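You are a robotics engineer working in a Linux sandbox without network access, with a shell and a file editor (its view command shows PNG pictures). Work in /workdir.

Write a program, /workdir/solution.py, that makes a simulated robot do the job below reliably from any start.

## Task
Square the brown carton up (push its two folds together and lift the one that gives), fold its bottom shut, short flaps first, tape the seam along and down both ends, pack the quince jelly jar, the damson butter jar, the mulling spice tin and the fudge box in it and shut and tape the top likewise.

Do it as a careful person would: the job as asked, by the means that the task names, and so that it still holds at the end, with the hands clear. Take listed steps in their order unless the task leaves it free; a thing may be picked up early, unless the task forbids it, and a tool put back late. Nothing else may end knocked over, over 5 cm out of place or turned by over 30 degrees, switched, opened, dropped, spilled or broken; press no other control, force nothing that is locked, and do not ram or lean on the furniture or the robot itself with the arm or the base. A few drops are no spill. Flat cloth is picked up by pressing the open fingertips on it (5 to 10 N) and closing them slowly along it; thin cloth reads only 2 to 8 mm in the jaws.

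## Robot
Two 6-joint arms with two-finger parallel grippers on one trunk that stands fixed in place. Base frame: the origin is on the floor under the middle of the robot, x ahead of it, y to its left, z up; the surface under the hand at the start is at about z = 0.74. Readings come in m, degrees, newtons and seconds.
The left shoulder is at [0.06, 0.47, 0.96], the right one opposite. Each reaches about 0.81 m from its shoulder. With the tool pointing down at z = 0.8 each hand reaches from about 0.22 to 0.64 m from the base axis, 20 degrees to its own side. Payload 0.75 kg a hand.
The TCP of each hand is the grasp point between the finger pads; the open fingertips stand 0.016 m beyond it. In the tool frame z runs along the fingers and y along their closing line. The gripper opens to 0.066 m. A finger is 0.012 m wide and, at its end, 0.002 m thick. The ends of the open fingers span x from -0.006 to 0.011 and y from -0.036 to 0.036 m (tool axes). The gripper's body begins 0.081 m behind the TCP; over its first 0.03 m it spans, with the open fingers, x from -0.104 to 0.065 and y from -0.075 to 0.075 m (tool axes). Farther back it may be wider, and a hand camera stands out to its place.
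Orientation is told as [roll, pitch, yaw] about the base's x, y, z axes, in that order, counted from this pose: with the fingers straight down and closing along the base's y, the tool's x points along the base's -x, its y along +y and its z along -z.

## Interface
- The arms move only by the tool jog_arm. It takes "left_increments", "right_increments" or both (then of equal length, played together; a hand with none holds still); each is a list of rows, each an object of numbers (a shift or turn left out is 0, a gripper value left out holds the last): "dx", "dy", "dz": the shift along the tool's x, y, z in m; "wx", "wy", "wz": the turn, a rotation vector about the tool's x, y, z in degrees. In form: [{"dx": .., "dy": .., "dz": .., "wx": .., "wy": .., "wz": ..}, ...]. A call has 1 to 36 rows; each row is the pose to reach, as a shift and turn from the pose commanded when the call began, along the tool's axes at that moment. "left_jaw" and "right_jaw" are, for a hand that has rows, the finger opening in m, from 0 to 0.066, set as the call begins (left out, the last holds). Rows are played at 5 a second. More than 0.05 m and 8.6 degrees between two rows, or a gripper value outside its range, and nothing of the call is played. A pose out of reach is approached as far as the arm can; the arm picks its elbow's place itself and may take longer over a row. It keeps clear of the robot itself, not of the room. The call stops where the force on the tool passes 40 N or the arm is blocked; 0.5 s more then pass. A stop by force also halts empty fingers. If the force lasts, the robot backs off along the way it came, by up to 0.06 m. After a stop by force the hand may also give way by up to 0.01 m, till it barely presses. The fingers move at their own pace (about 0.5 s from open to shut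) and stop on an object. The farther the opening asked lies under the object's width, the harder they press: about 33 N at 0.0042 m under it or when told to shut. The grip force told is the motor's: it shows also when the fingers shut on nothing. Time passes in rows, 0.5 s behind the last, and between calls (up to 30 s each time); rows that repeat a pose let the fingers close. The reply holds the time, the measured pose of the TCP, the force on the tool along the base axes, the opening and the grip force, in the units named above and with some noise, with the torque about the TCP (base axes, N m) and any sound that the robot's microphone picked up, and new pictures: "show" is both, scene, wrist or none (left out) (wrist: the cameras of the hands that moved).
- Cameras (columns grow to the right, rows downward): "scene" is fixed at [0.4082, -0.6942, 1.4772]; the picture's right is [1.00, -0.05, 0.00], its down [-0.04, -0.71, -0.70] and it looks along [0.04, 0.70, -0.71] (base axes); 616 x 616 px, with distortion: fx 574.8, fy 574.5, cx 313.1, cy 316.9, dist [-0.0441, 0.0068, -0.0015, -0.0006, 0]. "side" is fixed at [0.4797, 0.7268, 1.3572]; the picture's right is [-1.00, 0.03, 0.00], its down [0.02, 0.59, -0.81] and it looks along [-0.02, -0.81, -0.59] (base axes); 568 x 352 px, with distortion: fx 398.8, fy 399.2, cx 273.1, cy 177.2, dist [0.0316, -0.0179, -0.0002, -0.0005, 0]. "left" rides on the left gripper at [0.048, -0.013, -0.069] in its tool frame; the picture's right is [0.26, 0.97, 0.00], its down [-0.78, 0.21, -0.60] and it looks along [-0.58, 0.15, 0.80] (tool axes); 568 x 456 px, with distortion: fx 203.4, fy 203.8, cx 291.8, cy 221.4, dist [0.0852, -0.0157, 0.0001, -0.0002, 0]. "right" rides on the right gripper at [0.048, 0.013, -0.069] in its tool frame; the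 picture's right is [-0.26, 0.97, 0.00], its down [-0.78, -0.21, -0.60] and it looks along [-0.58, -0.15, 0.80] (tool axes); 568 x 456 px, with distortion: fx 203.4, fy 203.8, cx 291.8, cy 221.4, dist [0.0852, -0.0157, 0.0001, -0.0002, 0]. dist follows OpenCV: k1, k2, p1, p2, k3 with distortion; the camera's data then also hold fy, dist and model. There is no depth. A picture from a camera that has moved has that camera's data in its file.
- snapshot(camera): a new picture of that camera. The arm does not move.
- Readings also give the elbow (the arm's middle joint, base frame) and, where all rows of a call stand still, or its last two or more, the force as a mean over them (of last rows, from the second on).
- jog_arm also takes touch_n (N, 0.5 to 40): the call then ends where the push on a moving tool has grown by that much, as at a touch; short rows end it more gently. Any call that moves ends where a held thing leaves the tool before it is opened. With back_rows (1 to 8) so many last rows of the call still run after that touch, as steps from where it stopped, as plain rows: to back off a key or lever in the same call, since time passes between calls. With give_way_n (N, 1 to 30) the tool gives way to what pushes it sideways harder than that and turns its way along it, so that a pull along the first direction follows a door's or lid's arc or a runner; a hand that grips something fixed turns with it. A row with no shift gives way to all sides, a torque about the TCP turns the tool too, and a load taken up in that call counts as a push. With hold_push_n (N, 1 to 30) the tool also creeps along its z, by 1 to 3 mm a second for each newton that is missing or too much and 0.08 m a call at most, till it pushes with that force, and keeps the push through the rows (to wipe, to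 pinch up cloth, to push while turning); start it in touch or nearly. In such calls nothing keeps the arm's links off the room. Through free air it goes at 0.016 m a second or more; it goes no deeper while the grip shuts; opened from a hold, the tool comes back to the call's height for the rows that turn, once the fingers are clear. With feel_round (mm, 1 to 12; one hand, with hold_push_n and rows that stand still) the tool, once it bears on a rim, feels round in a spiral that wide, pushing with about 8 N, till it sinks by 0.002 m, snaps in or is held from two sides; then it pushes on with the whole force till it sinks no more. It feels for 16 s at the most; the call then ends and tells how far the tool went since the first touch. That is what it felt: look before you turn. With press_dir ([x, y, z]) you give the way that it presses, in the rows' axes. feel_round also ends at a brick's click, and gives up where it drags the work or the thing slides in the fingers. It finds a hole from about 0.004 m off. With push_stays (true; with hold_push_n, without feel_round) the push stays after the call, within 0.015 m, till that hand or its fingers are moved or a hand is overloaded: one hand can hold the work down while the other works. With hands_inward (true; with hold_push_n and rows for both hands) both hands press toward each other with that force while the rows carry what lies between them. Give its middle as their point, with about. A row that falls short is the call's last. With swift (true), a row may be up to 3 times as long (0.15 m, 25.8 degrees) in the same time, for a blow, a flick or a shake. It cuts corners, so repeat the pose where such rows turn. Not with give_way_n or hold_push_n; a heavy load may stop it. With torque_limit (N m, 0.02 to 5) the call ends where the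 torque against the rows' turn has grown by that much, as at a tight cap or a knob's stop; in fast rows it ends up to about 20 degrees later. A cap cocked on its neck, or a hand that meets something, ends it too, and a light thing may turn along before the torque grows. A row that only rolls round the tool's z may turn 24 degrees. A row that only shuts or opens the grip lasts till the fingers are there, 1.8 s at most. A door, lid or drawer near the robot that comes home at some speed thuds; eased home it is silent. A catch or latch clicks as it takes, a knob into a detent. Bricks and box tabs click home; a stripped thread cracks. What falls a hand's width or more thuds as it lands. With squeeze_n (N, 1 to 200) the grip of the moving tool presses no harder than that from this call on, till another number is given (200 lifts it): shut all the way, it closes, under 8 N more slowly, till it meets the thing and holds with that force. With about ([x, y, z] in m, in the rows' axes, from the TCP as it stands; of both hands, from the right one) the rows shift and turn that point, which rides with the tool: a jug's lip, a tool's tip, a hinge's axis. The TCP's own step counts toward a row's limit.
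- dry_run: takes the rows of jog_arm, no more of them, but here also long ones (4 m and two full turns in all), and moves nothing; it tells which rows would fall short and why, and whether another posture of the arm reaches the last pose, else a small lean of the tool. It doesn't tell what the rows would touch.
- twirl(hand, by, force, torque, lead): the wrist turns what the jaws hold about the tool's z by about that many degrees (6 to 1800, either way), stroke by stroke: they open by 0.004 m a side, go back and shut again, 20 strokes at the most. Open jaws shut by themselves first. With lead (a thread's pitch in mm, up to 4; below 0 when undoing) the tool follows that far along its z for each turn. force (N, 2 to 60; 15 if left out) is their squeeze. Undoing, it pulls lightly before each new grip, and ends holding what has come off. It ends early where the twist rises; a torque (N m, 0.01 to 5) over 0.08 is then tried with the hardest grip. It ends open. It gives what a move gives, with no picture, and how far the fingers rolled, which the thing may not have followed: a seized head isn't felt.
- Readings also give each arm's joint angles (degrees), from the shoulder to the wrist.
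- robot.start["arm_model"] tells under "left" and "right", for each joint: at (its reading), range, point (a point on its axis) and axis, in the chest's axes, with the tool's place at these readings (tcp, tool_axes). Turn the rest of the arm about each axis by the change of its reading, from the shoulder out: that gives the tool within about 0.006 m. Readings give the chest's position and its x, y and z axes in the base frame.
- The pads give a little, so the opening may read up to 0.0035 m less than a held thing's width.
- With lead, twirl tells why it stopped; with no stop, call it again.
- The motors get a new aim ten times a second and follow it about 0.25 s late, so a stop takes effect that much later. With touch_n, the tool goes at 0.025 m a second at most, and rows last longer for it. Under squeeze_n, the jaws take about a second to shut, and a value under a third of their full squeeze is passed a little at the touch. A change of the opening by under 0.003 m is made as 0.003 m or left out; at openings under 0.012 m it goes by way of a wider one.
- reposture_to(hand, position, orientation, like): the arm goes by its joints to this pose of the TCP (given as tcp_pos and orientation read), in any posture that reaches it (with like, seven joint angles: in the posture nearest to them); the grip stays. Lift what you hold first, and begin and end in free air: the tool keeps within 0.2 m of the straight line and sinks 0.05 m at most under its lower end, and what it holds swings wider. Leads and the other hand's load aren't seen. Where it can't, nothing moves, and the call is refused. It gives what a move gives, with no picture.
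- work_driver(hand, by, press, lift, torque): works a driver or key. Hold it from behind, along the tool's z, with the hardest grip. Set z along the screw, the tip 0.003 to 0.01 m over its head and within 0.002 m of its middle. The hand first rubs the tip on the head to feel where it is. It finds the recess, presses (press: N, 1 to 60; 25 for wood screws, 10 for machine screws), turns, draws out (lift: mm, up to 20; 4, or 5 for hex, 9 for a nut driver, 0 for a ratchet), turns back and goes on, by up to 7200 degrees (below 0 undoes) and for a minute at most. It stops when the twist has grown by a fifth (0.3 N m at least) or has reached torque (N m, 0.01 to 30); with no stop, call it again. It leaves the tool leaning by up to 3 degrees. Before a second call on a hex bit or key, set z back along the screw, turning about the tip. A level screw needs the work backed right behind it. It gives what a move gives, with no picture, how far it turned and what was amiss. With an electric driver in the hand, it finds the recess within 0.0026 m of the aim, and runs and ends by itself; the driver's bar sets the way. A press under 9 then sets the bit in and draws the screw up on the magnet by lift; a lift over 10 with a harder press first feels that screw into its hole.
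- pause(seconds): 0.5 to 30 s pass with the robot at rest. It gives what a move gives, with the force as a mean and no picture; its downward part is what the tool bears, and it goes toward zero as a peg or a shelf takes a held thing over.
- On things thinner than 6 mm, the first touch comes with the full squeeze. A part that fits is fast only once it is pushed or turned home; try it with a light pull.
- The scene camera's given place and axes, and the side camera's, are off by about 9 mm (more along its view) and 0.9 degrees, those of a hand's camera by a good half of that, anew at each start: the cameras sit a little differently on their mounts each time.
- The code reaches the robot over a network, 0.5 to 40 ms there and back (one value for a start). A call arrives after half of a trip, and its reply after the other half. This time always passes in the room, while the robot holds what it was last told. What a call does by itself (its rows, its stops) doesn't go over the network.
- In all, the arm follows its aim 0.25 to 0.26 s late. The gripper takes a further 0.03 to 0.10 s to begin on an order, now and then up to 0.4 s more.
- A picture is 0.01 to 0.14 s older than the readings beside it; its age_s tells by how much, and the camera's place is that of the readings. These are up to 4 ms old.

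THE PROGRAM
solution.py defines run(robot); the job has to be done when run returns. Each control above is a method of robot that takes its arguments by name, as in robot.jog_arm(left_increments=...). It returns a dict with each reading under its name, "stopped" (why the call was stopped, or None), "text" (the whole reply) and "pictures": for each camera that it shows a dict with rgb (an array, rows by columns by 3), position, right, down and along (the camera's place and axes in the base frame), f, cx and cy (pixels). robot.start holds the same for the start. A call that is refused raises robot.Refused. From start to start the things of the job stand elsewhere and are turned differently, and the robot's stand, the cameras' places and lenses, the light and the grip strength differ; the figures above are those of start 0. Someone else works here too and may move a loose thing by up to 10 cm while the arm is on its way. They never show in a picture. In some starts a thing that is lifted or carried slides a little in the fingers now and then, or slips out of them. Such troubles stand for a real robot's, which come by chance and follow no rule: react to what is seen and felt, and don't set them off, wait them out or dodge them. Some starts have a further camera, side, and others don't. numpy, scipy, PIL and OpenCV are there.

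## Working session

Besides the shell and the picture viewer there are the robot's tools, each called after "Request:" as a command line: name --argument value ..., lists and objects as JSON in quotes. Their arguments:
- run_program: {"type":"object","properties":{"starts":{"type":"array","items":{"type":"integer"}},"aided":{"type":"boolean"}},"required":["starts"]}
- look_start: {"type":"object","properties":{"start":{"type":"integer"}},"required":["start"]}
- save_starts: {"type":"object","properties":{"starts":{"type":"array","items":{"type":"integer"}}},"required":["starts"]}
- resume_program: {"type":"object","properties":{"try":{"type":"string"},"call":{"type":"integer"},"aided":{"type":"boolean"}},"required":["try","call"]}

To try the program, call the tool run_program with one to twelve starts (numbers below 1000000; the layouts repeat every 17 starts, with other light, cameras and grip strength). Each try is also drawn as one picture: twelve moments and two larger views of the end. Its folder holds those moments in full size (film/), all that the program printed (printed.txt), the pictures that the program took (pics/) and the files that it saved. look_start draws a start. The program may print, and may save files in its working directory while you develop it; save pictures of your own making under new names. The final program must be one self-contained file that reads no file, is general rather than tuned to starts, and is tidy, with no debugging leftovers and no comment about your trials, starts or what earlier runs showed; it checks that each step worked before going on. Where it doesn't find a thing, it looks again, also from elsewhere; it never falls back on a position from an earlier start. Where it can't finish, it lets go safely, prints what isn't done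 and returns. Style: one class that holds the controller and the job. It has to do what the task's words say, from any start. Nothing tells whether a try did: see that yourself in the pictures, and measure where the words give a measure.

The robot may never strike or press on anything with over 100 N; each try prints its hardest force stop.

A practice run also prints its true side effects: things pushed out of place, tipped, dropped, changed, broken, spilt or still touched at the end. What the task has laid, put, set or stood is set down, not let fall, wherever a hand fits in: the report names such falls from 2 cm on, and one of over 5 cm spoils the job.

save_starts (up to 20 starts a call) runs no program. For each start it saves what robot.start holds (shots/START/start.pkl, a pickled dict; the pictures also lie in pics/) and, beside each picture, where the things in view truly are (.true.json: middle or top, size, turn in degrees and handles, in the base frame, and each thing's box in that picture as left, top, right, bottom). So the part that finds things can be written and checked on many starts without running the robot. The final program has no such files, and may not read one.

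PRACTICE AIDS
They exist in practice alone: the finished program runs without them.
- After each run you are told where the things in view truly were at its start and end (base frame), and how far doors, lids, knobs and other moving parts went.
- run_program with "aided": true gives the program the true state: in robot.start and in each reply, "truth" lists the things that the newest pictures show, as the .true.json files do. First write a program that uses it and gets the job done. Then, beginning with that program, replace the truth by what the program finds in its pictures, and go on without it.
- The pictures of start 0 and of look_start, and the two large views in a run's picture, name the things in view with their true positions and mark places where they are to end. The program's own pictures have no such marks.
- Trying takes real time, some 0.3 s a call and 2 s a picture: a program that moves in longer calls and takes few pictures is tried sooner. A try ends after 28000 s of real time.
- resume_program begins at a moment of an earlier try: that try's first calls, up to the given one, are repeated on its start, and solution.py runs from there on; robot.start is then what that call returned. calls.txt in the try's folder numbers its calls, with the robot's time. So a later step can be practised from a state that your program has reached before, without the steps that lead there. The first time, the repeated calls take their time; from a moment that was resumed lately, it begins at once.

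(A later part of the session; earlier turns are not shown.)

Request:
run_program --starts '[613,614,615,616,617,624,625,626,629,636]' --aided true

```text
start 613: the program ran to its end; ended at 769 s after 676 calls; force stops 0; side effects: none; picture: runs/090_start613/film.png
truly, at the start (base frame, m): brown carton middle [0.42, -0.14, 0.742], turned -90.0 degrees; quince jelly jar middle [0.458, 0.311, 0.784], turned -83.0 degrees; brown carton inside top [0.375, -0.14, 0.818], turned -90.0 degrees; damson butter jar middle [0.459, 0.221, 0.784], turned -83.0 degrees; mulling spice tin middle [0.358, 0.31, 0.773], turned -97.0 degrees; fudge box middle [0.359, 0.22, 0.766], turned -86.0 degrees; brown carton left bottom flap middle [0.335, -0.105, 0.748], turned to 0.0 degrees (shut 90.0, open 0.0); brown carton front bottom flap middle [0.331, -0.14, 0.742], turned to 0.0 degrees (shut 90.0, open 0.0); preserves board middle [0.409, 0.265, 0.744], turned -89.0 degrees; brown carton left wall middle [0.42, -0.105, 0.748], turned to 2.0 degrees (shut 90.0, open 0.0); brown carton back bottom flap middle [0.331, -0.29, 0.751], turned to 0.0 degrees (shut 90.0, open 0.0); brown carton left top flap middle [0.505, -0.105, 0.748], turned to 0.0 degrees (shut 90.0, open 0.0); brown carton back wall middle [0.42, -0.29, 0.751], turned to 178.0 degrees (shut 90.0, open 0.0); brown carton front top flap middle [0.509, -0.14, 0.742], turned to 0.0 degrees (shut 90.0, open 0.0); brown carton right bottom flap middle [0.335, -0.325, 0.744], turned to -0.0 degrees (shut 90.0, open 0.0); brown carton right wall middle [0.42, -0.325, 0.744], turned to 2.0 degrees (shut 90.0, open 0.0)
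truly, at the end (base frame, m): brown carton middle [0.34, -0.133, 0.792], turned 179.0 degrees; quince jelly jar middle [0.335, -0.023, 0.78], turned -153.0 degrees; damson butter jar middle [0.278, -0.052, 0.783], turned -46.0 degrees; mulling spice tin middle [0.337, -0.091, 0.769], turned -160.0 degrees; fudge box middle [0.403, -0.075, 0.765], turned -179.0 degrees; brown carton back top flap middle [0.341, 0.052, 0.865], turned to -54.6 degrees (shut 90.0, open 0.0); brown carton front top flap middle [0.339, -0.165, 0.865], turned to -55.7 degrees (shut 90.0, open 0.0); brown carton left top flap middle [0.452, -0.057, 0.877], turned to 0.0 degrees (shut 90.0, open 0.0); brown carton back wall middle [0.34, 0.021, 0.792], turned to 90.5 degrees (shut 90.0, open 0.0); brown carton right top flap middle [0.228, -0.055, 0.877], turned to -0.0 degrees (shut 90.0, open 0.0); brown carton left wall middle [0.452, -0.057, 0.792], turned to 89.5 degrees (shut 90.0, open 0.0); brown carton back bottom flap middle [0.34, -0.018, 0.742], turned to 90.2 degrees (shut 90.0, open 0.0); brown carton right wall middle [0.228, -0.055, 0.792], turned to 89.5 degrees (shut 90.0, open 0.0); brown carton front bottom flap middle [0.34, -0.095, 0.742], turned to 90.2 degrees (shut 90.0, open 0.0); brown carton left bottom flap middle [0.414, -0.057, 0.746], turned to 89.9 degrees (shut 90.0, open 0.0); brown carton right bottom flap middle [0.266, -0.055, 0.746], turned to 89.9 degrees (shut 90.0, open 0.0)
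truly, parts that move: brown carton left bottom flap turns from 90 (shut) to 0 (open) degrees: 0 at the start, 0 to 103.2 on the way, 89.9 at the end; brown carton front bottom flap turns from 90 (shut) to 0 (open) degrees: 0 at the start, -5.1 to 90.3 on the way, 90.2 at the end; brown carton left wall turns from 90 (shut) to 0 (open) degrees: 2 at the start, 2 to 135 on the way, 89.5 at the end; brown carton back bottom flap turns from 90 (shut) to 0 (open) degrees: 0 at the start, -1.5 to 90.3 on the way, 90.2 at the end; brown carton left top flap turns from 90 (shut) to 0 (open) degrees: 0 at the start, 0 to 0 on the way, 0 at the end; brown carton back wall turns from 90 (shut) to 0 (open) degrees: 178 at the start, 45 to 178 on the way, 90.5 at the end; brown carton front top flap turns from 90 (shut) to 0 (open) degrees: 0 at the start, -111.6 to 4.9 on the way, -55.7 at the end; brown carton right bottom flap turns from 90 (shut) to 0 (open) degrees: -0 at the start, -0 to 109.7 on the way, 89.9 at the end

start 614: the program ran to its end; ended at 718 s after 636 calls; force stops 0; side effects: none; picture: runs/090_start614/film.png
truly, at the start (base frame, m): brown carton middle [0.47, -0.19, 0.742], turned -90.0 degrees; quince jelly jar middle [0.487, 0.152, 0.784], turned 154.0 degrees; brown carton inside top [0.425, -0.19, 0.818], turned -90.0 degrees; damson butter jar middle [0.41, 0.199, 0.784], turned 154.0 degrees; mulling spice tin middle [0.54, 0.237, 0.773], turned 140.0 degrees; fudge box middle [0.463, 0.284, 0.766], turned 151.0 degrees; brown carton left bottom flap middle [0.385, -0.155, 0.748], turned to 0.0 degrees (shut 90.0, open 0.0); brown carton front bottom flap middle [0.381, -0.19, 0.742], turned to 0.0 degrees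 (shut 90.0, open 0.0); brown carton left wall middle [0.47, -0.155, 0.748], turned to 2.0 degrees (shut 90.0, open 0.0); preserves board middle [0.475, 0.218, 0.744], turned 148.0 degrees; brown carton back bottom flap middle [0.381, -0.34, 0.751], turned to 0.0 degrees (shut 90.0, open 0.0); brown carton left top flap middle [0.555, -0.155, 0.748], turned to 0.0 degrees (shut 90.0, open 0.0); brown carton right bottom flap middle [0.385, -0.375, 0.744], turned to -0.0 degrees (shut 90.0, open 0.0); brown carton back wall middle [0.47, -0.34, 0.751], turned to 178.0 degrees (shut 90.0, open 0.0); brown carton front top flap middle [0.559, -0.19, 0.742], turned to 0.0 degrees (shut 90.0, open 0.0); brown carton right wall middle [0.47, -0.375, 0.744], turned to 2.0 degrees (shut 90.0, open 0.0)
truly, at the end (base frame, m): brown carton middle [0.382, -0.11, 0.792], turned 180.0 degrees; quince jelly jar middle [0.38, -0.007, 0.78], turned 100.0 degrees; damson butter jar middle [0.312, -0.029, 0.783], turned -32.0 degrees; mulling spice tin middle [0.377, -0.07, 0.769], turned 75.0 degrees; fudge box middle [0.447, -0.054, 0.765], turned 0.0 degrees; brown carton back top flap middle [0.383, 0.074, 0.865], turned to -54.0 degrees (shut 90.0, open 0.0); brown carton front top flap middle [0.381, -0.141, 0.865], turned to -54.1 degrees (shut 90.0, open 0.0); brown carton left top flap middle [0.494, -0.034, 0.877], turned to 0.0 degrees (shut 90.0, open 0.0); brown carton back wall middle [0.383, 0.043, 0.792], turned to 90.1 degrees (shut 90.0, open 0.0); brown carton right top flap middle [0.27, -0.033, 0.877], turned to -0.0 degrees (shut 90.0, open 0.0); brown carton left wall middle [0.494, -0.034, 0.792], turned to 89.9 degrees (shut 90.0, open 0.0); brown carton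 right wall middle [0.27, -0.033, 0.792], turned to 89.9 degrees (shut 90.0, open 0.0); brown carton back bottom flap middle [0.382, 0.005, 0.742], turned to 90.1 degrees (shut 90.0, open 0.0); brown carton front bottom flap middle [0.382, -0.072, 0.742], turned to 90.2 degrees (shut 90.0, open 0.0); preserves board middle [0.476, 0.218, 0.744], turned 148.0 degrees; brown carton left bottom flap middle [0.456, -0.034, 0.746], turned to 89.9 degrees (shut 90.0, open 0.0)
truly, parts that move: brown carton left bottom flap turns from 90 (shut) to 0 (open) degrees: 0 at the start, 0 to 106.4 on the way, 89.9 at the end; brown carton front bottom flap turns from 90 (shut) to 0 (open) degrees: 0 at the start, -6.1 to 90.3 on the way, 90.2 at the end; brown carton left wall turns from 90 (shut) to 0 (open) degrees: 2 at the start, 2 to 135 on the way, 89.9 at the end; brown carton back bottom flap turns from 90 (shut) to 0 (open) degrees: 0 at the start, -1.1 to 90.3 on the way, 90.1 at the end; brown carton left top flap turns from 90 (shut) to 0 (open) degrees: 0 at the start, 0 to 0 on the way, 0 at the end; brown carton right bottom flap turns from 90 (shut) to 0 (open) degrees: -0 at the start, -0 to 107.8 on the way, 89.9 at the end; brown carton back wall turns from 90 (shut) to 0 (open) degrees: 178 at the start, 45 to 178 on the way, 90.1 at the end; brown carton front top flap turns from 90 (shut) to 0 (open) degrees: 0 at the start, -108.8 to 5.3 on the way, -54.1 at the end

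start 615: the program ran to its end; ended at 885 s after 797 calls; force stops 0; side effects: none; picture: runs/090_start615/film.png
truly, at the start (base frame, m): brown carton middle [0.37, -0.19, 0.742], turned -90.0 degrees; quince jelly jar middle [0.373, 0.185, 0.784], turned 82.0 degrees; brown carton inside top [0.325, -0.19, 0.818], turned -90.0 degrees; damson butter jar middle [0.395, 0.272, 0.784], turned 82.0 degrees; mulling spice tin middle [0.47, 0.161, 0.773], turned 68.0 degrees; fudge box middle [0.492, 0.248, 0.766], turned 79.0 degrees; brown carton left wall middle [0.37, -0.155, 0.748], turned to 2.0 degrees (shut 90.0, open 0.0); brown carton left bottom flap middle [0.285, -0.155, 0.748], turned to 0.0 degrees (shut 90.0, open 0.0); brown carton front bottom flap middle [0.281, -0.19, 0.742], turned to 0.0 degrees (shut 90.0, open 0.0); brown carton left top flap middle [0.455, -0.155, 0.748], turned to 0.0 degrees (shut 90.0, open 0.0); brown carton front top flap middle [0.459, -0.19, 0.742], turned to 0.0 degrees (shut 90.0, open 0.0); brown carton back wall middle [0.37, -0.34, 0.751], turned to 178.0 degrees (shut 90.0, open 0.0); preserves board middle [0.432, 0.216, 0.744], turned 76.0 degrees; brown carton back bottom flap middle [0.281, -0.34, 0.751], turned to 0.0 degrees (shut 90.0, open 0.0); brown carton back top flap middle [0.459, -0.34, 0.751], turned to 0.0 degrees (shut 90.0, open 0.0); brown carton right wall middle [0.37, -0.375, 0.744], turned to 2.0 degrees (shut 90.0, open 0.0)
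truly, at the end (base frame, m): brown carton middle [0.344, -0.128, 0.792], turned -180.0 degrees; quince jelly jar middle [0.341, -0.017, 0.78], turned 117.0 degrees; damson butter jar middle [0.275, -0.048, 0.783], turned -67.0 degrees; mulling spice tin middle [0.344, -0.083, 0.769], turned 14.0 degrees; fudge box middle [0.407, -0.066, 0.765], turned -1.0 degrees; brown carton back top flap middle [0.346, 0.056, 0.866], turned to -53.6 degrees (shut 90.0, open 0.0); brown carton front top flap middle [0.344, -0.16, 0.864], turned to -55.9 degrees (shut 90.0, open 0.0); brown carton right top flap middle [0.233, -0.052, 0.877], turned to -0.0 degrees (shut 90.0, open 0.0); brown carton back wall middle [0.346, 0.025, 0.792], turned to 88.9 degrees (shut 90.0, open 0.0); brown carton left top flap middle [0.457, -0.051, 0.877], turned to 0.0 degrees (shut 90.0, open 0.0); brown carton right wall middle [0.233, -0.052, 0.792], turned to 91.1 degrees (shut 90.0, open 0.0); brown carton left wall middle [0.457, -0.051, 0.792], turned to 91.1 degrees (shut 90.0, open 0.0); brown carton back bottom flap middle [0.347, -0.013, 0.742], turned to 90.2 degrees (shut 90.0, open 0.0); brown carton front bottom flap middle [0.344, -0.09, 0.742], turned to 90.2 degrees (shut 90.0, open 0.0); preserves board middle [0.433, 0.216, 0.744], turned 76.0 degrees; brown carton right bottom flap middle [0.272, -0.053, 0.746], turned to 89.9 degrees (shut 90.0, open 0.0)
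truly, parts that move: brown carton left wall turns from 90 (shut) to 0 (open) degrees: 2 at the start, 2 to 135 on the way, 91.1 at the end; brown carton left bottom flap turns from 90 (shut) to 0 (open) degrees: 0 at the start, 0 to 105.9 on the way, 89.9 at the end; brown carton front bottom flap turns from 90 (shut) to 0 (open) degrees: 0 at the start, -6.4 to 90.3 on the way, 90.2 at the end; brown carton left top flap turns from 90 (shut) to 0 (open) degrees: 0 at the start, 0 to 0 on the way, 0 at the end; brown carton front top flap turns from 90 (shut) to 0 (open) degrees: 0 at the start, -111.7 to 5.4 on the way, -55.9 at the end; brown carton back wall turns from 90 (shut) to 0 (open) degrees: 178 at the start, 45 to 178 on the way, 88.9 at the end; brown carton back bottom flap turns from 90 (shut) to 0 (open) degrees: 0 at the start, -1.5 to 90.3 on the way, 90.2 at the end; brown carton back top flap turns from 90 (shut) to 0 (open) degrees: 0 at the start, -108 to 2.2 on the way, -53.6 at the end
Trying again, as the spice tin slipped out of the fingers
Trying again, as the quince jar is not in the jaws
Trying again, as the fallen quince jar slipped out of the fingers

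start 616: the program ran to its end; ended at 665 s after 605 calls; force stops 0; side effects: none; picture: runs/090_start616/film.png
truly, at the start (base frame, m): brown carton middle [0.37, -0.04, 0.742], turned -90.0 degrees; quince jelly jar middle [0.446, 0.358, 0.784], turned -79.0 degrees; brown carton inside top [0.325, -0.04, 0.818], turned -90.0 degrees; damson butter jar middle [0.453, 0.268, 0.784], turned -79.0 degrees; mulling spice tin middle [0.347, 0.35, 0.773], turned -93.0 degrees; fudge box middle [0.354, 0.26, 0.766], turned -82.0 degrees; brown carton left bottom flap middle [0.285, -0.005, 0.748], turned to 0.0 degrees (shut 90.0, open 0.0); brown carton front bottom flap middle [0.281, -0.04, 0.742], turned to 0.0 degrees (shut 90.0, open 0.0); brown carton left wall middle [0.37, -0.005, 0.748], turned to 2.0 degrees (shut 90.0, open 0.0); brown carton left top flap middle [0.455, -0.005, 0.748], turned to 0.0 degrees (shut 90.0, open 0.0); brown carton back bottom flap middle [0.281, -0.19, 0.751], turned to 0.0 degrees (shut 90.0, open 0.0); brown carton front top flap middle [0.459, -0.04, 0.742], turned to 0.0 degrees (shut 90.0, open 0.0); brown carton back wall middle [0.37, -0.19, 0.751], turned to 178.0 degrees (shut 90.0, open 0.0); preserves board middle [0.4, 0.309, 0.744], turned -85.0 degrees; brown carton back top flap middle [0.459, -0.19, 0.751], turned to 0.0 degrees (shut 90.0, open 0.0); carton leaflet middle [0.696, -0.008, 0.873], turned -107.0 degrees
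truly, at the end (base frame, m): brown carton middle [0.342, -0.129, 0.792], turned 179.0 degrees; quince jelly jar middle [0.337, -0.027, 0.78], turned 7.0 degrees; brown carton inside top [0.343, -0.053, 0.748], turned 179.0 degrees; damson butter jar middle [0.278, -0.052, 0.783], turned 127.0 degrees; mulling spice tin middle [0.337, -0.087, 0.769], turned -162.0 degrees; fudge box middle [0.408, -0.041, 0.765], turned 180.0 degrees; brown carton back top flap middle [0.341, 0.055, 0.866], turned to -53.0 degrees (shut 90.0, open 0.0); brown carton front top flap middle [0.342, -0.161, 0.864], turned to -56.0 degrees (shut 90.0, open 0.0); brown carton back wall middle [0.341, 0.024, 0.792], turned to 91.2 degrees (shut 90.0, open 0.0); brown carton left top flap middle [0.453, -0.054, 0.877], turned to 0.0 degrees (shut 90.0, open 0.0); brown carton right top flap middle [0.23, -0.051, 0.877], turned to -0.0 degrees (shut 90.0, open 0.0); brown carton left wall middle [0.453, -0.054, 0.792], turned to 88.8 degrees (shut 90.0, open 0.0); brown carton right wall middle [0.23, -0.051, 0.792], turned to 88.8 degrees (shut 90.0, open 0.0); brown carton back bottom flap middle [0.34, -0.014, 0.742], turned to 90.2 degrees (shut 90.0, open 0.0); brown carton front bottom flap middle [0.343, -0.091, 0.742], turned to 90.2 degrees (shut 90.0, open 0.0); brown carton right bottom flap middle [0.268, -0.051, 0.746], turned to 89.9 degrees (shut 90.0, open 0.0)
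truly, parts that move: brown carton left bottom flap turns from 90 (shut) to 0 (open) degrees: 0 at the start, 0 to 104.7 on the way, 89.9 at the end; brown carton front bottom flap turns from 90 (shut) to 0 (open) degrees: 0 at the start, -4.8 to 90.3 on the way, 90.2 at the end; brown carton left wall turns from 90 (shut) to 0 (open) degrees: 2 at the start, 2 to 135 on the way, 88.8 at the end; brown carton left top flap turns from 90 (shut) to 0 (open) degrees: 0 at the start, 0 to 0 on the way, 0 at the end; brown carton back bottom flap turns from 90 (shut) to 0 (open) degrees: 0 at the start, -1.5 to 90.3 on the way, 90.2 at the end; brown carton front top flap turns from 90 (shut) to 0 (open) degrees: 0 at the start, -112.1 to 4.7 on the way, -56 at the end; brown carton back wall turns from 90 (shut) to 0 (open) degrees: 178 at the start, 45 to 178 on the way, 91.2 at the end; brown carton back top flap turns from 90 (shut) to 0 (open) degrees: 0 at the start, -106.4 to 2.1 on the way, -53 at the end
Trying again, as the fingers do not get round the fudge box
Trying again, as the quince jar slipped out of the fingers

start 617: the program ran to its end; ended at 602 s after 578 calls; force stops 0; side effects: none; picture: runs/090_start617/film.png
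truly, at the start (base frame, m): brown carton middle [0.42, -0.14, 0.742], turned -90.0 degrees; quince jelly jar middle [0.538, 0.287, 0.784], turned -96.0 degrees; brown carton inside top [0.375, -0.14, 0.818], turned -90.0 degrees; damson butter jar middle [0.519, 0.199, 0.784], turned -96.0 degrees; mulling spice tin middle [0.44, 0.308, 0.773], turned -110.0 degrees; fudge box middle [0.422, 0.22, 0.766], turned -99.0 degrees; brown carton left bottom flap middle [0.335, -0.105, 0.748], turned to 0.0 degrees (shut 90.0, open 0.0); brown carton front bottom flap middle [0.331, -0.14, 0.742], turned to 0.0 degrees (shut 90.0, open 0.0); brown carton left wall middle [0.42, -0.105, 0.748], turned to 2.0 degrees (shut 90.0, open 0.0); brown carton left top flap middle [0.505, -0.105, 0.748], turned to 0.0 degrees (shut 90.0, open 0.0); brown carton front top flap middle [0.509, -0.14, 0.742], turned to 0.0 degrees (shut 90.0, open 0.0); brown carton back bottom flap middle [0.331, -0.29, 0.751], turned to 0.0 degrees (shut 90.0, open 0.0); brown carton back wall middle [0.42, -0.29, 0.751], turned to 178.0 degrees (shut 90.0, open 0.0); brown carton right wall middle [0.42, -0.325, 0.744], turned to 2.0 degrees (shut 90.0, open 0.0); brown carton back top flap middle [0.509, -0.29, 0.751], turned to 0.0 degrees (shut 90.0, open 0.0); brown carton right top flap middle [0.505, -0.325, 0.744], turned to -0.0 degrees (shut 90.0, open 0.0)
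truly, at the end (base frame, m): brown carton middle [0.33, -0.135, 0.792], turned -180.0 degrees; quince jelly jar middle [0.311, 0.086, 0.767], turned -147.0 degrees; damson butter jar middle [0.267, -0.06, 0.785], turned 115.0 degrees; mulling spice tin middle [0.324, -0.092, 0.768], turned -177.0 degrees; fudge box middle [0.391, -0.069, 0.767], turned 179.0 degrees; brown carton front top flap middle [0.331, -0.168, 0.864], turned to -55.7 degrees (shut 90.0, open 0.0); preserves board middle [0.48, 0.253, 0.744], turned -102.0 degrees; brown carton left top flap middle [0.443, -0.059, 0.879], turned to -0.0 degrees (shut 90.0, open 0.0); brown carton right top flap middle [0.22, -0.06, 0.879], turned to 0.0 degrees (shut 90.0, open 0.0); brown carton back top flap middle [0.332, 0.048, 0.87], turned to -53.0 degrees (shut 90.0, open 0.0); brown carton front bottom flap middle [0.33, -0.096, 0.742], turned to 88.8 degrees (shut 90.0, open 0.0); brown carton left wall middle [0.443, -0.057, 0.794], turned to 91.0 degrees (shut 90.0, open 0.0); brown carton right wall middle [0.22, -0.059, 0.794], turned to 91.0 degrees (shut 90.0, open 0.0); brown carton right bottom flap middle [0.258, -0.058, 0.747], turned to 89.9 degrees (shut 90.0, open 0.0); brown carton left bottom flap middle [0.405, -0.056, 0.747], turned to 89.9 degrees (shut 90.0, open 0.0); brown carton back wall middle [0.332, 0.019, 0.795], turned to 89.0 degrees (shut 90.0, open 0.0)
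truly, parts that move: brown carton left bottom flap turns from 90 (shut) to 0 (open) degrees: 0 at the start, 0 to 105.9 on the way, 89.9 at the end; brown carton front bottom flap turns from 90 (shut) to 0 (open) degrees: 0 at the start, -6 to 90.3 on the way, 88.8 at the end; brown carton left wall turns from 90 (shut) to 0 (open) degrees: 2 at the start, 2 to 135 on the way, 91 at the end; brown carton left top flap turns from 90 (shut) to 0 (open) degrees: 0 at the start, 0 to 0 on the way, -0 at the end; brown carton front top flap turns from 90 (shut) to 0 (open) degrees: 0 at the start, -111.5 to 4.5 on the way, -55.7 at the end; brown carton back bottom flap turns from 90 (shut) to 0 (open) degrees: 0 at the start, -1.5 to 90.3 on the way, 90.2 at the end; brown carton back wall turns from 90 (shut) to 0 (open) degrees: 178 at the start, 45 to 178 on the way, 89 at the end; brown carton right wall turns from 90 (shut) to 0 (open) degrees: 2 at the start, 2 to 135 on the way, 91 at the end
Trying again, as the quince jar is not to be seen
Trying again, as the quince jar is not to be seen
Trying again, as the quince jar is not to be seen
Trying again, as the quince jar is not to be seen
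Trying again, as the quince jar is not to be seen
Trying again, as the quince jar is not to be seen

start 624: the program ran to its end; ended at 814 s after 721 calls; force stops 0; side effects: none; picture: runs/090_start624/film.png
truly, at the start (base frame, m): brown carton middle [0.37, -0.19, 0.742], turned -90.0 degrees; quince jelly jar middle [0.354, 0.142, 0.784], turned 107.0 degrees; brown carton inside top [0.325, -0.19, 0.818], turned -90.0 degrees; damson butter jar middle [0.336, 0.23, 0.784], turned 107.0 degrees; mulling spice tin middle [0.452, 0.161, 0.773], turned 93.0 degrees; fudge box middle [0.434, 0.25, 0.766], turned 104.0 degrees; preserves board middle [0.394, 0.196, 0.744], turned 101.0 degrees; brown carton left wall middle [0.37, -0.155, 0.748], turned to 2.0 degrees (shut 90.0, open 0.0); brown carton left bottom flap middle [0.285, -0.155, 0.748], turned to 0.0 degrees (shut 90.0, open 0.0); brown carton front bottom flap middle [0.281, -0.19, 0.742], turned to 0.0 degrees (shut 90.0, open 0.0); brown carton left top flap middle [0.455, -0.155, 0.748], turned to 0.0 degrees (shut 90.0, open 0.0); brown carton back bottom flap middle [0.281, -0.34, 0.751], turned to 0.0 degrees (shut 90.0, open 0.0); brown carton back wall middle [0.37, -0.34, 0.751], turned to 178.0 degrees (shut 90.0, open 0.0); brown carton front top flap middle [0.459, -0.19, 0.742], turned to 0.0 degrees (shut 90.0, open 0.0); brown carton right bottom flap middle [0.285, -0.375, 0.744], turned to -0.0 degrees (shut 90.0, open 0.0); brown carton right wall middle [0.37, -0.375, 0.744], turned to 2.0 degrees (shut 90.0, open 0.0)
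truly, at the end (base frame, m): brown carton middle [0.348, -0.127, 0.792], turned -180.0 degrees; quince jelly jar middle [0.344, -0.023, 0.78], turned -150.0 degrees; damson butter jar middle [0.28, -0.049, 0.783], turned -32.0 degrees; mulling spice tin middle [0.344, -0.086, 0.769], turned 41.0 degrees; fudge box middle [0.413, -0.069, 0.765], turned 0.0 degrees; brown carton back top flap middle [0.346, 0.058, 0.864], turned to -55.9 degrees (shut 90.0, open 0.0); brown carton front top flap middle [0.349, -0.159, 0.864], turned to -56.0 degrees (shut 90.0, open 0.0); brown carton back wall middle [0.346, 0.026, 0.792], turned to 90.8 degrees (shut 90.0, open 0.0); brown carton left top flap middle [0.459, -0.05, 0.877], turned to 0.0 degrees (shut 90.0, open 0.0); brown carton right top flap middle [0.235, -0.051, 0.877], turned to -0.0 degrees (shut 90.0, open 0.0); brown carton right wall middle [0.235, -0.051, 0.792], turned to 89.2 degrees (shut 90.0, open 0.0); brown carton left wall middle [0.459, -0.05, 0.792], turned to 89.2 degrees (shut 90.0, open 0.0); brown carton back bottom flap middle [0.346, -0.012, 0.742], turned to 90.1 degrees (shut 90.0, open 0.0); preserves board middle [0.395, 0.195, 0.744], turned 101.0 degrees; brown carton front bottom flap middle [0.348, -0.089, 0.742], turned to 90.2 degrees (shut 90.0, open 0.0); brown carton right bottom flap middle [0.274, -0.05, 0.746], turned to 89.9 degrees (shut 90.0, open 0.0)
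truly, parts that move: brown carton left wall turns from 90 (shut) to 0 (open) degrees: 2 at the start, 2 to 135 on the way, 89.2 at the end; brown carton left bottom flap turns from 90 (shut) to 0 (open) degrees: 0 at the start, 0 to 105.5 on the way, 89.9 at the end; brown carton front bottom flap turns from 90 (shut) to 0 (open) degrees: 0 at the start, -4.4 to 90.3 on the way, 90.2 at the end; brown carton left top flap turns from 90 (shut) to 0 (open) degrees: 0 at the start, 0 to 0 on the way, 0 at the end; brown carton back bottom flap turns from 90 (shut) to 0 (open) degrees: 0 at the start, -1.5 to 90.3 on the way, 90.1 at the end; brown carton back wall turns from 90 (shut) to 0 (open) degrees: 178 at the start, 45 to 178 on the way, 90.8 at the end; brown carton front top flap turns from 90 (shut) to 0 (open) degrees: 0 at the start, -111.8 to 4.7 on the way, -56 at the end; brown carton right bottom flap turns from 90 (shut) to 0 (open) degrees: -0 at the start, -0 to 108.3 on the way, 89.9 at the end
Trying again, as the fallen quince jar slipped out of the fingers
Trying again, as the fallen quince jar slipped out of the fingers

start 625: the program ran to its end; ended at 449 s after 377 calls; force stops 0; side effects: quince jar was dropped, not set down; quince jelly jar was let fall 5 cm into its place; picture: runs/090_start625/film.png
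truly, at the start (base frame, m): brown carton middle [0.37, -0.24, 0.742], turned -90.0 degrees; quince jelly jar middle [0.508, 0.187, 0.784], turned -89.0 degrees; brown carton inside top [0.325, -0.24, 0.818], turned -90.0 degrees; damson butter jar middle [0.5, 0.097, 0.784], turned -89.0 degrees; mulling spice tin middle [0.409, 0.196, 0.773], turned -103.0 degrees; fudge box middle [0.401, 0.106, 0.766], turned -92.0 degrees; brown carton left wall middle [0.37, -0.205, 0.748], turned to 2.0 degrees (shut 90.0, open 0.0); brown carton left bottom flap middle [0.285, -0.205, 0.748], turned to 0.0 degrees (shut 90.0, open 0.0); brown carton front bottom flap middle [0.281, -0.24, 0.742], turned to 0.0 degrees (shut 90.0, open 0.0); brown carton left top flap middle [0.455, -0.205, 0.748], turned to 0.0 degrees (shut 90.0, open 0.0); brown carton front top flap middle [0.459, -0.24, 0.742], turned to 0.0 degrees (shut 90.0, open 0.0); brown carton back wall middle [0.37, -0.39, 0.751], turned to 178.0 degrees (shut 90.0, open 0.0); brown carton back bottom flap middle [0.281, -0.39, 0.751], turned to 0.0 degrees (shut 90.0, open 0.0); brown carton back top flap middle [0.459, -0.39, 0.751], turned to 0.0 degrees (shut 90.0, open 0.0); carton leaflet middle [0.636, -0.181, 0.873], turned -89.0 degrees
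truly, at the end (base frame, m): brown carton middle [0.343, -0.131, 0.792], turned 180.0 degrees; quince jelly jar middle [0.479, 0.167, 0.775], turned -66.0 degrees; brown carton inside top [0.343, -0.054, 0.748], turned 180.0 degrees; damson butter jar middle [0.5, 0.097, 0.784], turned -88.0 degrees; mulling spice tin middle [0.335, -0.086, 0.768], turned -155.0 degrees; fudge box middle [0.403, -0.066, 0.766], turned 179.0 degrees; preserves board middle [0.454, 0.146, 0.744], turned -95.0 degrees; brown carton front top flap middle [0.343, -0.163, 0.864], turned to -55.6 degrees (shut 90.0, open 0.0); brown carton back top flap middle [0.34, 0.052, 0.868], turned to -51.2 degrees (shut 90.0, open 0.0); brown carton back wall middle [0.339, 0.023, 0.794], turned to 91.6 degrees (shut 90.0, open 0.0); brown carton left top flap middle [0.453, -0.054, 0.878], turned to 0.0 degrees (shut 90.0, open 0.0); brown carton left wall middle [0.453, -0.054, 0.793], turned to 88.4 degrees (shut 90.0, open 0.0); brown carton right top flap middle [0.23, -0.055, 0.878], turned to -0.0 degrees (shut 90.0, open 0.0); brown carton back bottom flap middle [0.339, -0.015, 0.743], turned to 90.2 degrees (shut 90.0, open 0.0); brown carton left bottom flap middle [0.415, -0.054, 0.746], turned to 89.8 degrees (shut 90.0, open 0.0); brown carton front bottom flap middle [0.343, -0.092, 0.742], turned to 89.6 degrees (shut 90.0, open 0.0)
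truly, parts that move: brown carton left wall turns from 90 (shut) to 0 (open) degrees: 2 at the start, 2 to 135 on the way, 88.4 at the end; brown carton left bottom flap turns from 90 (shut) to 0 (open) degrees: 0 at the start, 0 to 102.3 on the way, 89.8 at the end; brown carton front bottom flap turns from 90 (shut) to 0 (open) degrees: 0 at the start, -5.4 to 90.3 on the way, 89.6 at the end; brown carton left top flap turns from 90 (shut) to 0 (open) degrees: 0 at the start, 0 to 0 on the way, 0 at the end; brown carton front top flap turns from 90 (shut) to 0 (open) degrees: 0 at the start, -111.5 to 5 on the way, -55.6 at the end; brown carton back wall turns from 90 (shut) to 0 (open) degrees: 178 at the start, 45 to 178 on the way, 91.6 at the end; brown carton back bottom flap turns from 90 (shut) to 0 (open) degrees: 0 at the start, -1.7 to 90.3 on the way, 90.2 at the end; brown carton back top flap turns from 90 (shut) to 0 (open) degrees: 0 at the start, -103.6 to 1.7 on the way, -51.2 at the end
The left hand is not clear, as a place is out of the left arm's reach.

start 626: the program ran to its end; ended at 635 s after 599 calls; force stops 0; side effects: quince jar was dropped, not set down; quince jelly jar was let fall 6 cm into its place; picture: runs/090_start626/film.png
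truly, at the start (base frame, m): brown carton middle [0.47, -0.14, 0.742], turned -90.0 degrees; quince jelly jar middle [0.399, 0.205, 0.784], turned 94.0 degrees; brown carton inside top [0.425, -0.14, 0.818], turned -90.0 degrees; damson butter jar middle [0.402, 0.295, 0.784], turned 94.0 degrees; mulling spice tin middle [0.499, 0.203, 0.773], turned 80.0 degrees; fudge box middle [0.502, 0.293, 0.766], turned 91.0 degrees; brown carton left bottom flap middle [0.385, -0.105, 0.748], turned to 0.0 degrees (shut 90.0, open 0.0); brown carton front bottom flap middle [0.381, -0.14, 0.742], turned to 0.0 degrees (shut 90.0, open 0.0); brown carton left wall middle [0.47, -0.105, 0.748], turned to 2.0 degrees (shut 90.0, open 0.0); brown carton back bottom flap middle [0.381, -0.29, 0.751], turned to 0.0 degrees (shut 90.0, open 0.0); brown carton back wall middle [0.47, -0.29, 0.751], turned to 178.0 degrees (shut 90.0, open 0.0); brown carton left top flap middle [0.555, -0.105, 0.748], turned to 0.0 degrees (shut 90.0, open 0.0); brown carton front top flap middle [0.559, -0.14, 0.742], turned to 0.0 degrees (shut 90.0, open 0.0); preserves board middle [0.45, 0.249, 0.744], turned 88.0 degrees; brown carton back top flap middle [0.559, -0.29, 0.751], turned to 0.0 degrees (shut 90.0, open 0.0)
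truly, at the end (base frame, m): brown carton middle [0.375, -0.113, 0.792], turned 180.0 degrees; quince jelly jar middle [0.388, 0.097, 0.767], turned 178.0 degrees; brown carton inside top [0.375, -0.035, 0.75], turned 180.0 degrees; damson butter jar middle [0.308, -0.035, 0.785], turned -59.0 degrees; mulling spice tin middle [0.369, -0.07, 0.768], turned 21.0 degrees; fudge box middle [0.434, -0.048, 0.767], turned -1.0 degrees; brown carton front top flap middle [0.375, -0.148, 0.863], turned to -57.6 degrees (shut 90.0, open 0.0); brown carton back top flap middle [0.373, 0.068, 0.872], turned to -51.8 degrees (shut 90.0, open 0.0); preserves board middle [0.451, 0.249, 0.744], turned 88.0 degrees; brown carton right top flap middle [0.262, -0.039, 0.879], turned to -0.0 degrees (shut 90.0, open 0.0); brown carton left top flap middle [0.486, -0.039, 0.879], turned to 0.0 degrees (shut 90.0, open 0.0); brown carton back wall middle [0.373, 0.04, 0.797], turned to 91.0 degrees (shut 90.0, open 0.0); brown carton front bottom flap middle [0.375, -0.074, 0.742], turned to 88.4 degrees (shut 90.0, open 0.0); brown carton right wall middle [0.262, -0.036, 0.795], turned to 89.0 degrees (shut 90.0, open 0.0); brown carton left wall middle [0.486, -0.037, 0.795], turned to 89.0 degrees (shut 90.0, open 0.0); brown carton right bottom flap middle [0.301, -0.035, 0.748], turned to 89.9 degrees (shut 90.0, open 0.0)
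truly, parts that move: brown carton left bottom flap turns from 90 (shut) to 0 (open) degrees: 0 at the start, 0 to 105.8 on the way, 89.9 at the end; brown carton front bottom flap turns from 90 (shut) to 0 (open) degrees: 0 at the start, -5.1 to 90.3 on the way, 88.4 at the end; brown carton left wall turns from 90 (shut) to 0 (open) degrees: 2 at the start, 2 to 135 on the way, 89 at the end; brown carton back bottom flap turns from 90 (shut) to 0 (open) degrees: 0 at the start, -1.5 to 90.3 on the way, 90.2 at the end; brown carton back wall turns from 90 (shut) to 0 (open) degrees: 178 at the start, 45 to 178 on the way, 91 at the end; brown carton left top flap turns from 90 (shut) to 0 (open) degrees: 0 at the start, 0 to 0 on the way, 0 at the end; brown carton front top flap turns from 90 (shut) to 0 (open) degrees: 0 at the start, -114.9 to 4.2 on the way, -57.6 at the end; brown carton back top flap turns from 90 (shut) to 0 (open) degrees: 0 at the start, -104.8 to 2 on the way, -51.8 at the end
Trying again, as the quince jar is not to be seen
Trying again, as the quince jar is not to be seen
Trying again, as the quince jar is not to be seen
Trying again, as the quince jar is not to be seen
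Trying again, as the quince jar is not to be seen

start 629: the program ran to its end; ended at 700 s after 613 calls; force stops 0; side effects: none; picture: runs/090_start629/film.png
truly, at the start (base frame, m): brown carton middle [0.47, -0.14, 0.742], turned -90.0 degrees; quince jelly jar middle [0.616, 0.315, 0.784], turned -86.0 degrees; brown carton inside top [0.425, -0.14, 0.818], turned -90.0 degrees; damson butter jar middle [0.614, 0.225, 0.784], turned -86.0 degrees; mulling spice tin middle [0.516, 0.318, 0.773], turned -100.0 degrees; fudge box middle [0.514, 0.228, 0.766], turned -89.0 degrees; brown carton left bottom flap middle [0.385, -0.105, 0.748], turned to 0.0 degrees (shut 90.0, open 0.0); brown carton front bottom flap middle [0.381, -0.14, 0.742], turned to 0.0 degrees (shut 90.0, open 0.0); brown carton left wall middle [0.47, -0.105, 0.748], turned to 2.0 degrees (shut 90.0, open 0.0); brown carton back bottom flap middle [0.381, -0.29, 0.751], turned to 0.0 degrees (shut 90.0, open 0.0); brown carton left top flap middle [0.555, -0.105, 0.748], turned to 0.0 degrees (shut 90.0, open 0.0); brown carton back wall middle [0.47, -0.29, 0.751], turned to 178.0 degrees (shut 90.0, open 0.0); brown carton front top flap middle [0.559, -0.14, 0.742], turned to 0.0 degrees (shut 90.0, open 0.0); brown carton right bottom flap middle [0.385, -0.325, 0.744], turned to -0.0 degrees (shut 90.0, open 0.0); brown carton right wall middle [0.47, -0.325, 0.744], turned to 2.0 degrees (shut 90.0, open 0.0); brown carton back top flap middle [0.559, -0.29, 0.751], turned to 0.0 degrees (shut 90.0, open 0.0)
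truly, at the end (base frame, m): brown carton middle [0.376, -0.109, 0.796], turned -180.0 degrees; quince jelly jar middle [0.375, -0.002, 0.781], turned -19.0 degrees; damson butter jar middle [0.313, -0.034, 0.785], turned 119.0 degrees; mulling spice tin middle [0.374, -0.069, 0.77], turned 178.0 degrees; fudge box middle [0.437, -0.047, 0.767], turned 180.0 degrees; brown carton back top flap middle [0.373, 0.076, 0.866], turned to -51.7 degrees (shut 90.0, open 0.0); brown carton front top flap middle [0.376, -0.139, 0.868], turned to -56.6 degrees (shut 90.0, open 0.0); brown carton left top flap middle [0.486, -0.03, 0.879], turned to 0.0 degrees (shut 90.0, open 0.0); brown carton back wall middle [0.373, 0.045, 0.792], turned to 90.9 degrees (shut 90.0, open 0.0); brown carton right top flap middle [0.263, -0.031, 0.879], turned to -0.0 degrees (shut 90.0, open 0.0); brown carton left wall middle [0.486, -0.032, 0.794], turned to 89.1 degrees (shut 90.0, open 0.0); brown carton right wall middle [0.263, -0.032, 0.794], turned to 89.1 degrees (shut 90.0, open 0.0); brown carton back bottom flap middle [0.373, 0.005, 0.743], turned to 90.2 degrees (shut 90.0, open 0.0); brown carton front bottom flap middle [0.376, -0.072, 0.743], turned to 88.8 degrees (shut 90.0, open 0.0); brown carton left bottom flap middle [0.448, -0.033, 0.747], turned to 89.9 degrees (shut 90.0, open 0.0); brown carton right bottom flap middle [0.301, -0.033, 0.747], turned to 89.9 degrees (shut 90.0, open 0.0)
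truly, parts that move: brown carton left bottom flap turns from 90 (shut) to 0 (open) degrees: 0 at the start, 0 to 105.9 on the way, 89.9 at the end; brown carton front bottom flap turns from 90 (shut) to 0 (open) degrees: 0 at the start, -6.2 to 90.3 on the way, 88.8 at the end; brown carton left wall turns from 90 (shut) to 0 (open) degrees: 2 at the start, 2 to 135 on the way, 89.1 at the end; brown carton back bottom flap turns from 90 (shut) to 0 (open) degrees: 0 at the start, -0.2 to 90.3 on the way, 90.2 at the end; brown carton left top flap turns from 90 (shut) to 0 (open) degrees: 0 at the start, 0 to 0 on the way, 0 at the end; brown carton back wall turns from 90 (shut) to 0 (open) degrees: 178 at the start, 45 to 178 on the way, 90.9 at the end; brown carton front top flap turns from 90 (shut) to 0 (open) degrees: 0 at the start, -113.7 to 4.6 on the way, -56.6 at the end; brown carton right bottom flap turns from 90 (shut) to 0 (open) degrees: -0 at the start, -0 to 108.4 on the way, 89.9 at the end
Trying again, as the spice tin is no longer under the hand

start 636: the program ran to its end; ended at 697 s after 622 calls; force stops 0; side effects: none; picture: runs/090_start636/film.png
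truly, at the start (base frame, m): brown carton middle [0.47, -0.09, 0.742], turned -90.0 degrees; quince jelly jar middle [0.573, 0.348, 0.784], turned -101.0 degrees; brown carton inside top [0.425, -0.09, 0.818], turned -90.0 degrees; damson butter jar middle [0.547, 0.262, 0.784], turned -101.0 degrees; mulling spice tin middle [0.477, 0.376, 0.773], turned -115.0 degrees; fudge box middle [0.452, 0.29, 0.766], turned -104.0 degrees; brown carton left bottom flap middle [0.385, -0.055, 0.748], turned to 0.0 degrees (shut 90.0, open 0.0); brown carton front bottom flap middle [0.381, -0.09, 0.742], turned to 0.0 degrees (shut 90.0, open 0.0); preserves board middle [0.512, 0.319, 0.744], turned -107.0 degrees; brown carton left wall middle [0.47, -0.055, 0.748], turned to 2.0 degrees (shut 90.0, open 0.0); brown carton back bottom flap middle [0.381, -0.24, 0.751], turned to 0.0 degrees (shut 90.0, open 0.0); brown carton right bottom flap middle [0.385, -0.275, 0.744], turned to -0.0 degrees (shut 90.0, open 0.0); brown carton back wall middle [0.47, -0.24, 0.751], turned to 178.0 degrees (shut 90.0, open 0.0); brown carton left top flap middle [0.555, -0.055, 0.748], turned to 0.0 degrees (shut 90.0, open 0.0); brown carton front top flap middle [0.559, -0.09, 0.742], turned to 0.0 degrees (shut 90.0, open 0.0); brown carton right wall middle [0.47, -0.275, 0.744], turned to 2.0 degrees (shut 90.0, open 0.0)
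truly, at the end (base frame, m): brown carton middle [0.377, -0.113, 0.793], turned 179.0 degrees; quince jelly jar middle [0.37, 0.0, 0.78], turned 52.0 degrees; brown carton inside top [0.378, -0.037, 0.748], turned 179.0 degrees; damson butter jar middle [0.313, -0.035, 0.784], turned 102.0 degrees; mulling spice tin middle [0.372, -0.072, 0.769], turned 167.0 degrees; fudge box middle [0.44, -0.052, 0.766], turned 179.0 degrees; brown carton back top flap middle [0.375, 0.072, 0.865], turned to -54.9 degrees (shut 90.0, open 0.0); brown carton front top flap middle [0.377, -0.145, 0.865], turned to -56.7 degrees (shut 90.0, open 0.0); brown carton left top flap middle [0.488, -0.037, 0.878], turned to 0.0 degrees (shut 90.0, open 0.0); brown carton back wall middle [0.375, 0.04, 0.792], turned to 91.5 degrees (shut 90.0, open 0.0); brown carton right top flap middle [0.264, -0.035, 0.878], turned to -0.0 degrees (shut 90.0, open 0.0); brown carton left wall middle [0.488, -0.038, 0.793], turned to 88.5 degrees (shut 90.0, open 0.0); brown carton right wall middle [0.264, -0.035, 0.793], turned to 88.5 degrees (shut 90.0, open 0.0); brown carton back bottom flap middle [0.375, 0.002, 0.742], turned to 90.2 degrees (shut 90.0, open 0.0); brown carton front bottom flap middle [0.377, -0.075, 0.742], turned to 89.7 degrees (shut 90.0, open 0.0); brown carton left bottom flap middle [0.45, -0.038, 0.746], turned to 89.8 degrees (shut 90.0, open 0.0)
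truly, parts that move: brown carton left bottom flap turns from 90 (shut) to 0 (open) degrees: 0 at the start, 0 to 105.2 on the way, 89.8 at the end; brown carton front bottom flap turns from 90 (shut) to 0 (open) degrees: 0 at the start, -4.3 to 90.3 on the way, 89.7 at the end; brown carton left wall turns from 90 (shut) to 0 (open) degrees: 2 at the start, 2 to 135 on the way, 88.5 at the end; brown carton back bottom flap turns from 90 (shut) to 0 (open) degrees: 0 at the start, -1.5 to 90.3 on the way, 90.2 at the end; brown carton right bottom flap turns from 90 (shut) to 0 (open) degrees: -0 at the start, -0 to 108.4 on the way, 89.8 at the end; brown carton back wall turns from 90 (shut) to 0 (open) degrees: 178 at the start, 45 to 178 on the way, 91.5 at the end; brown carton left top flap turns from 90 (shut) to 0 (open) degrees: 0 at the start, 0 to 0 on the way, 0 at the end; brown carton front top flap turns from 90 (shut) to 0 (open) degrees: 0 at the start, -114.1 to 4.6 on the way, -56.7 at the end
```

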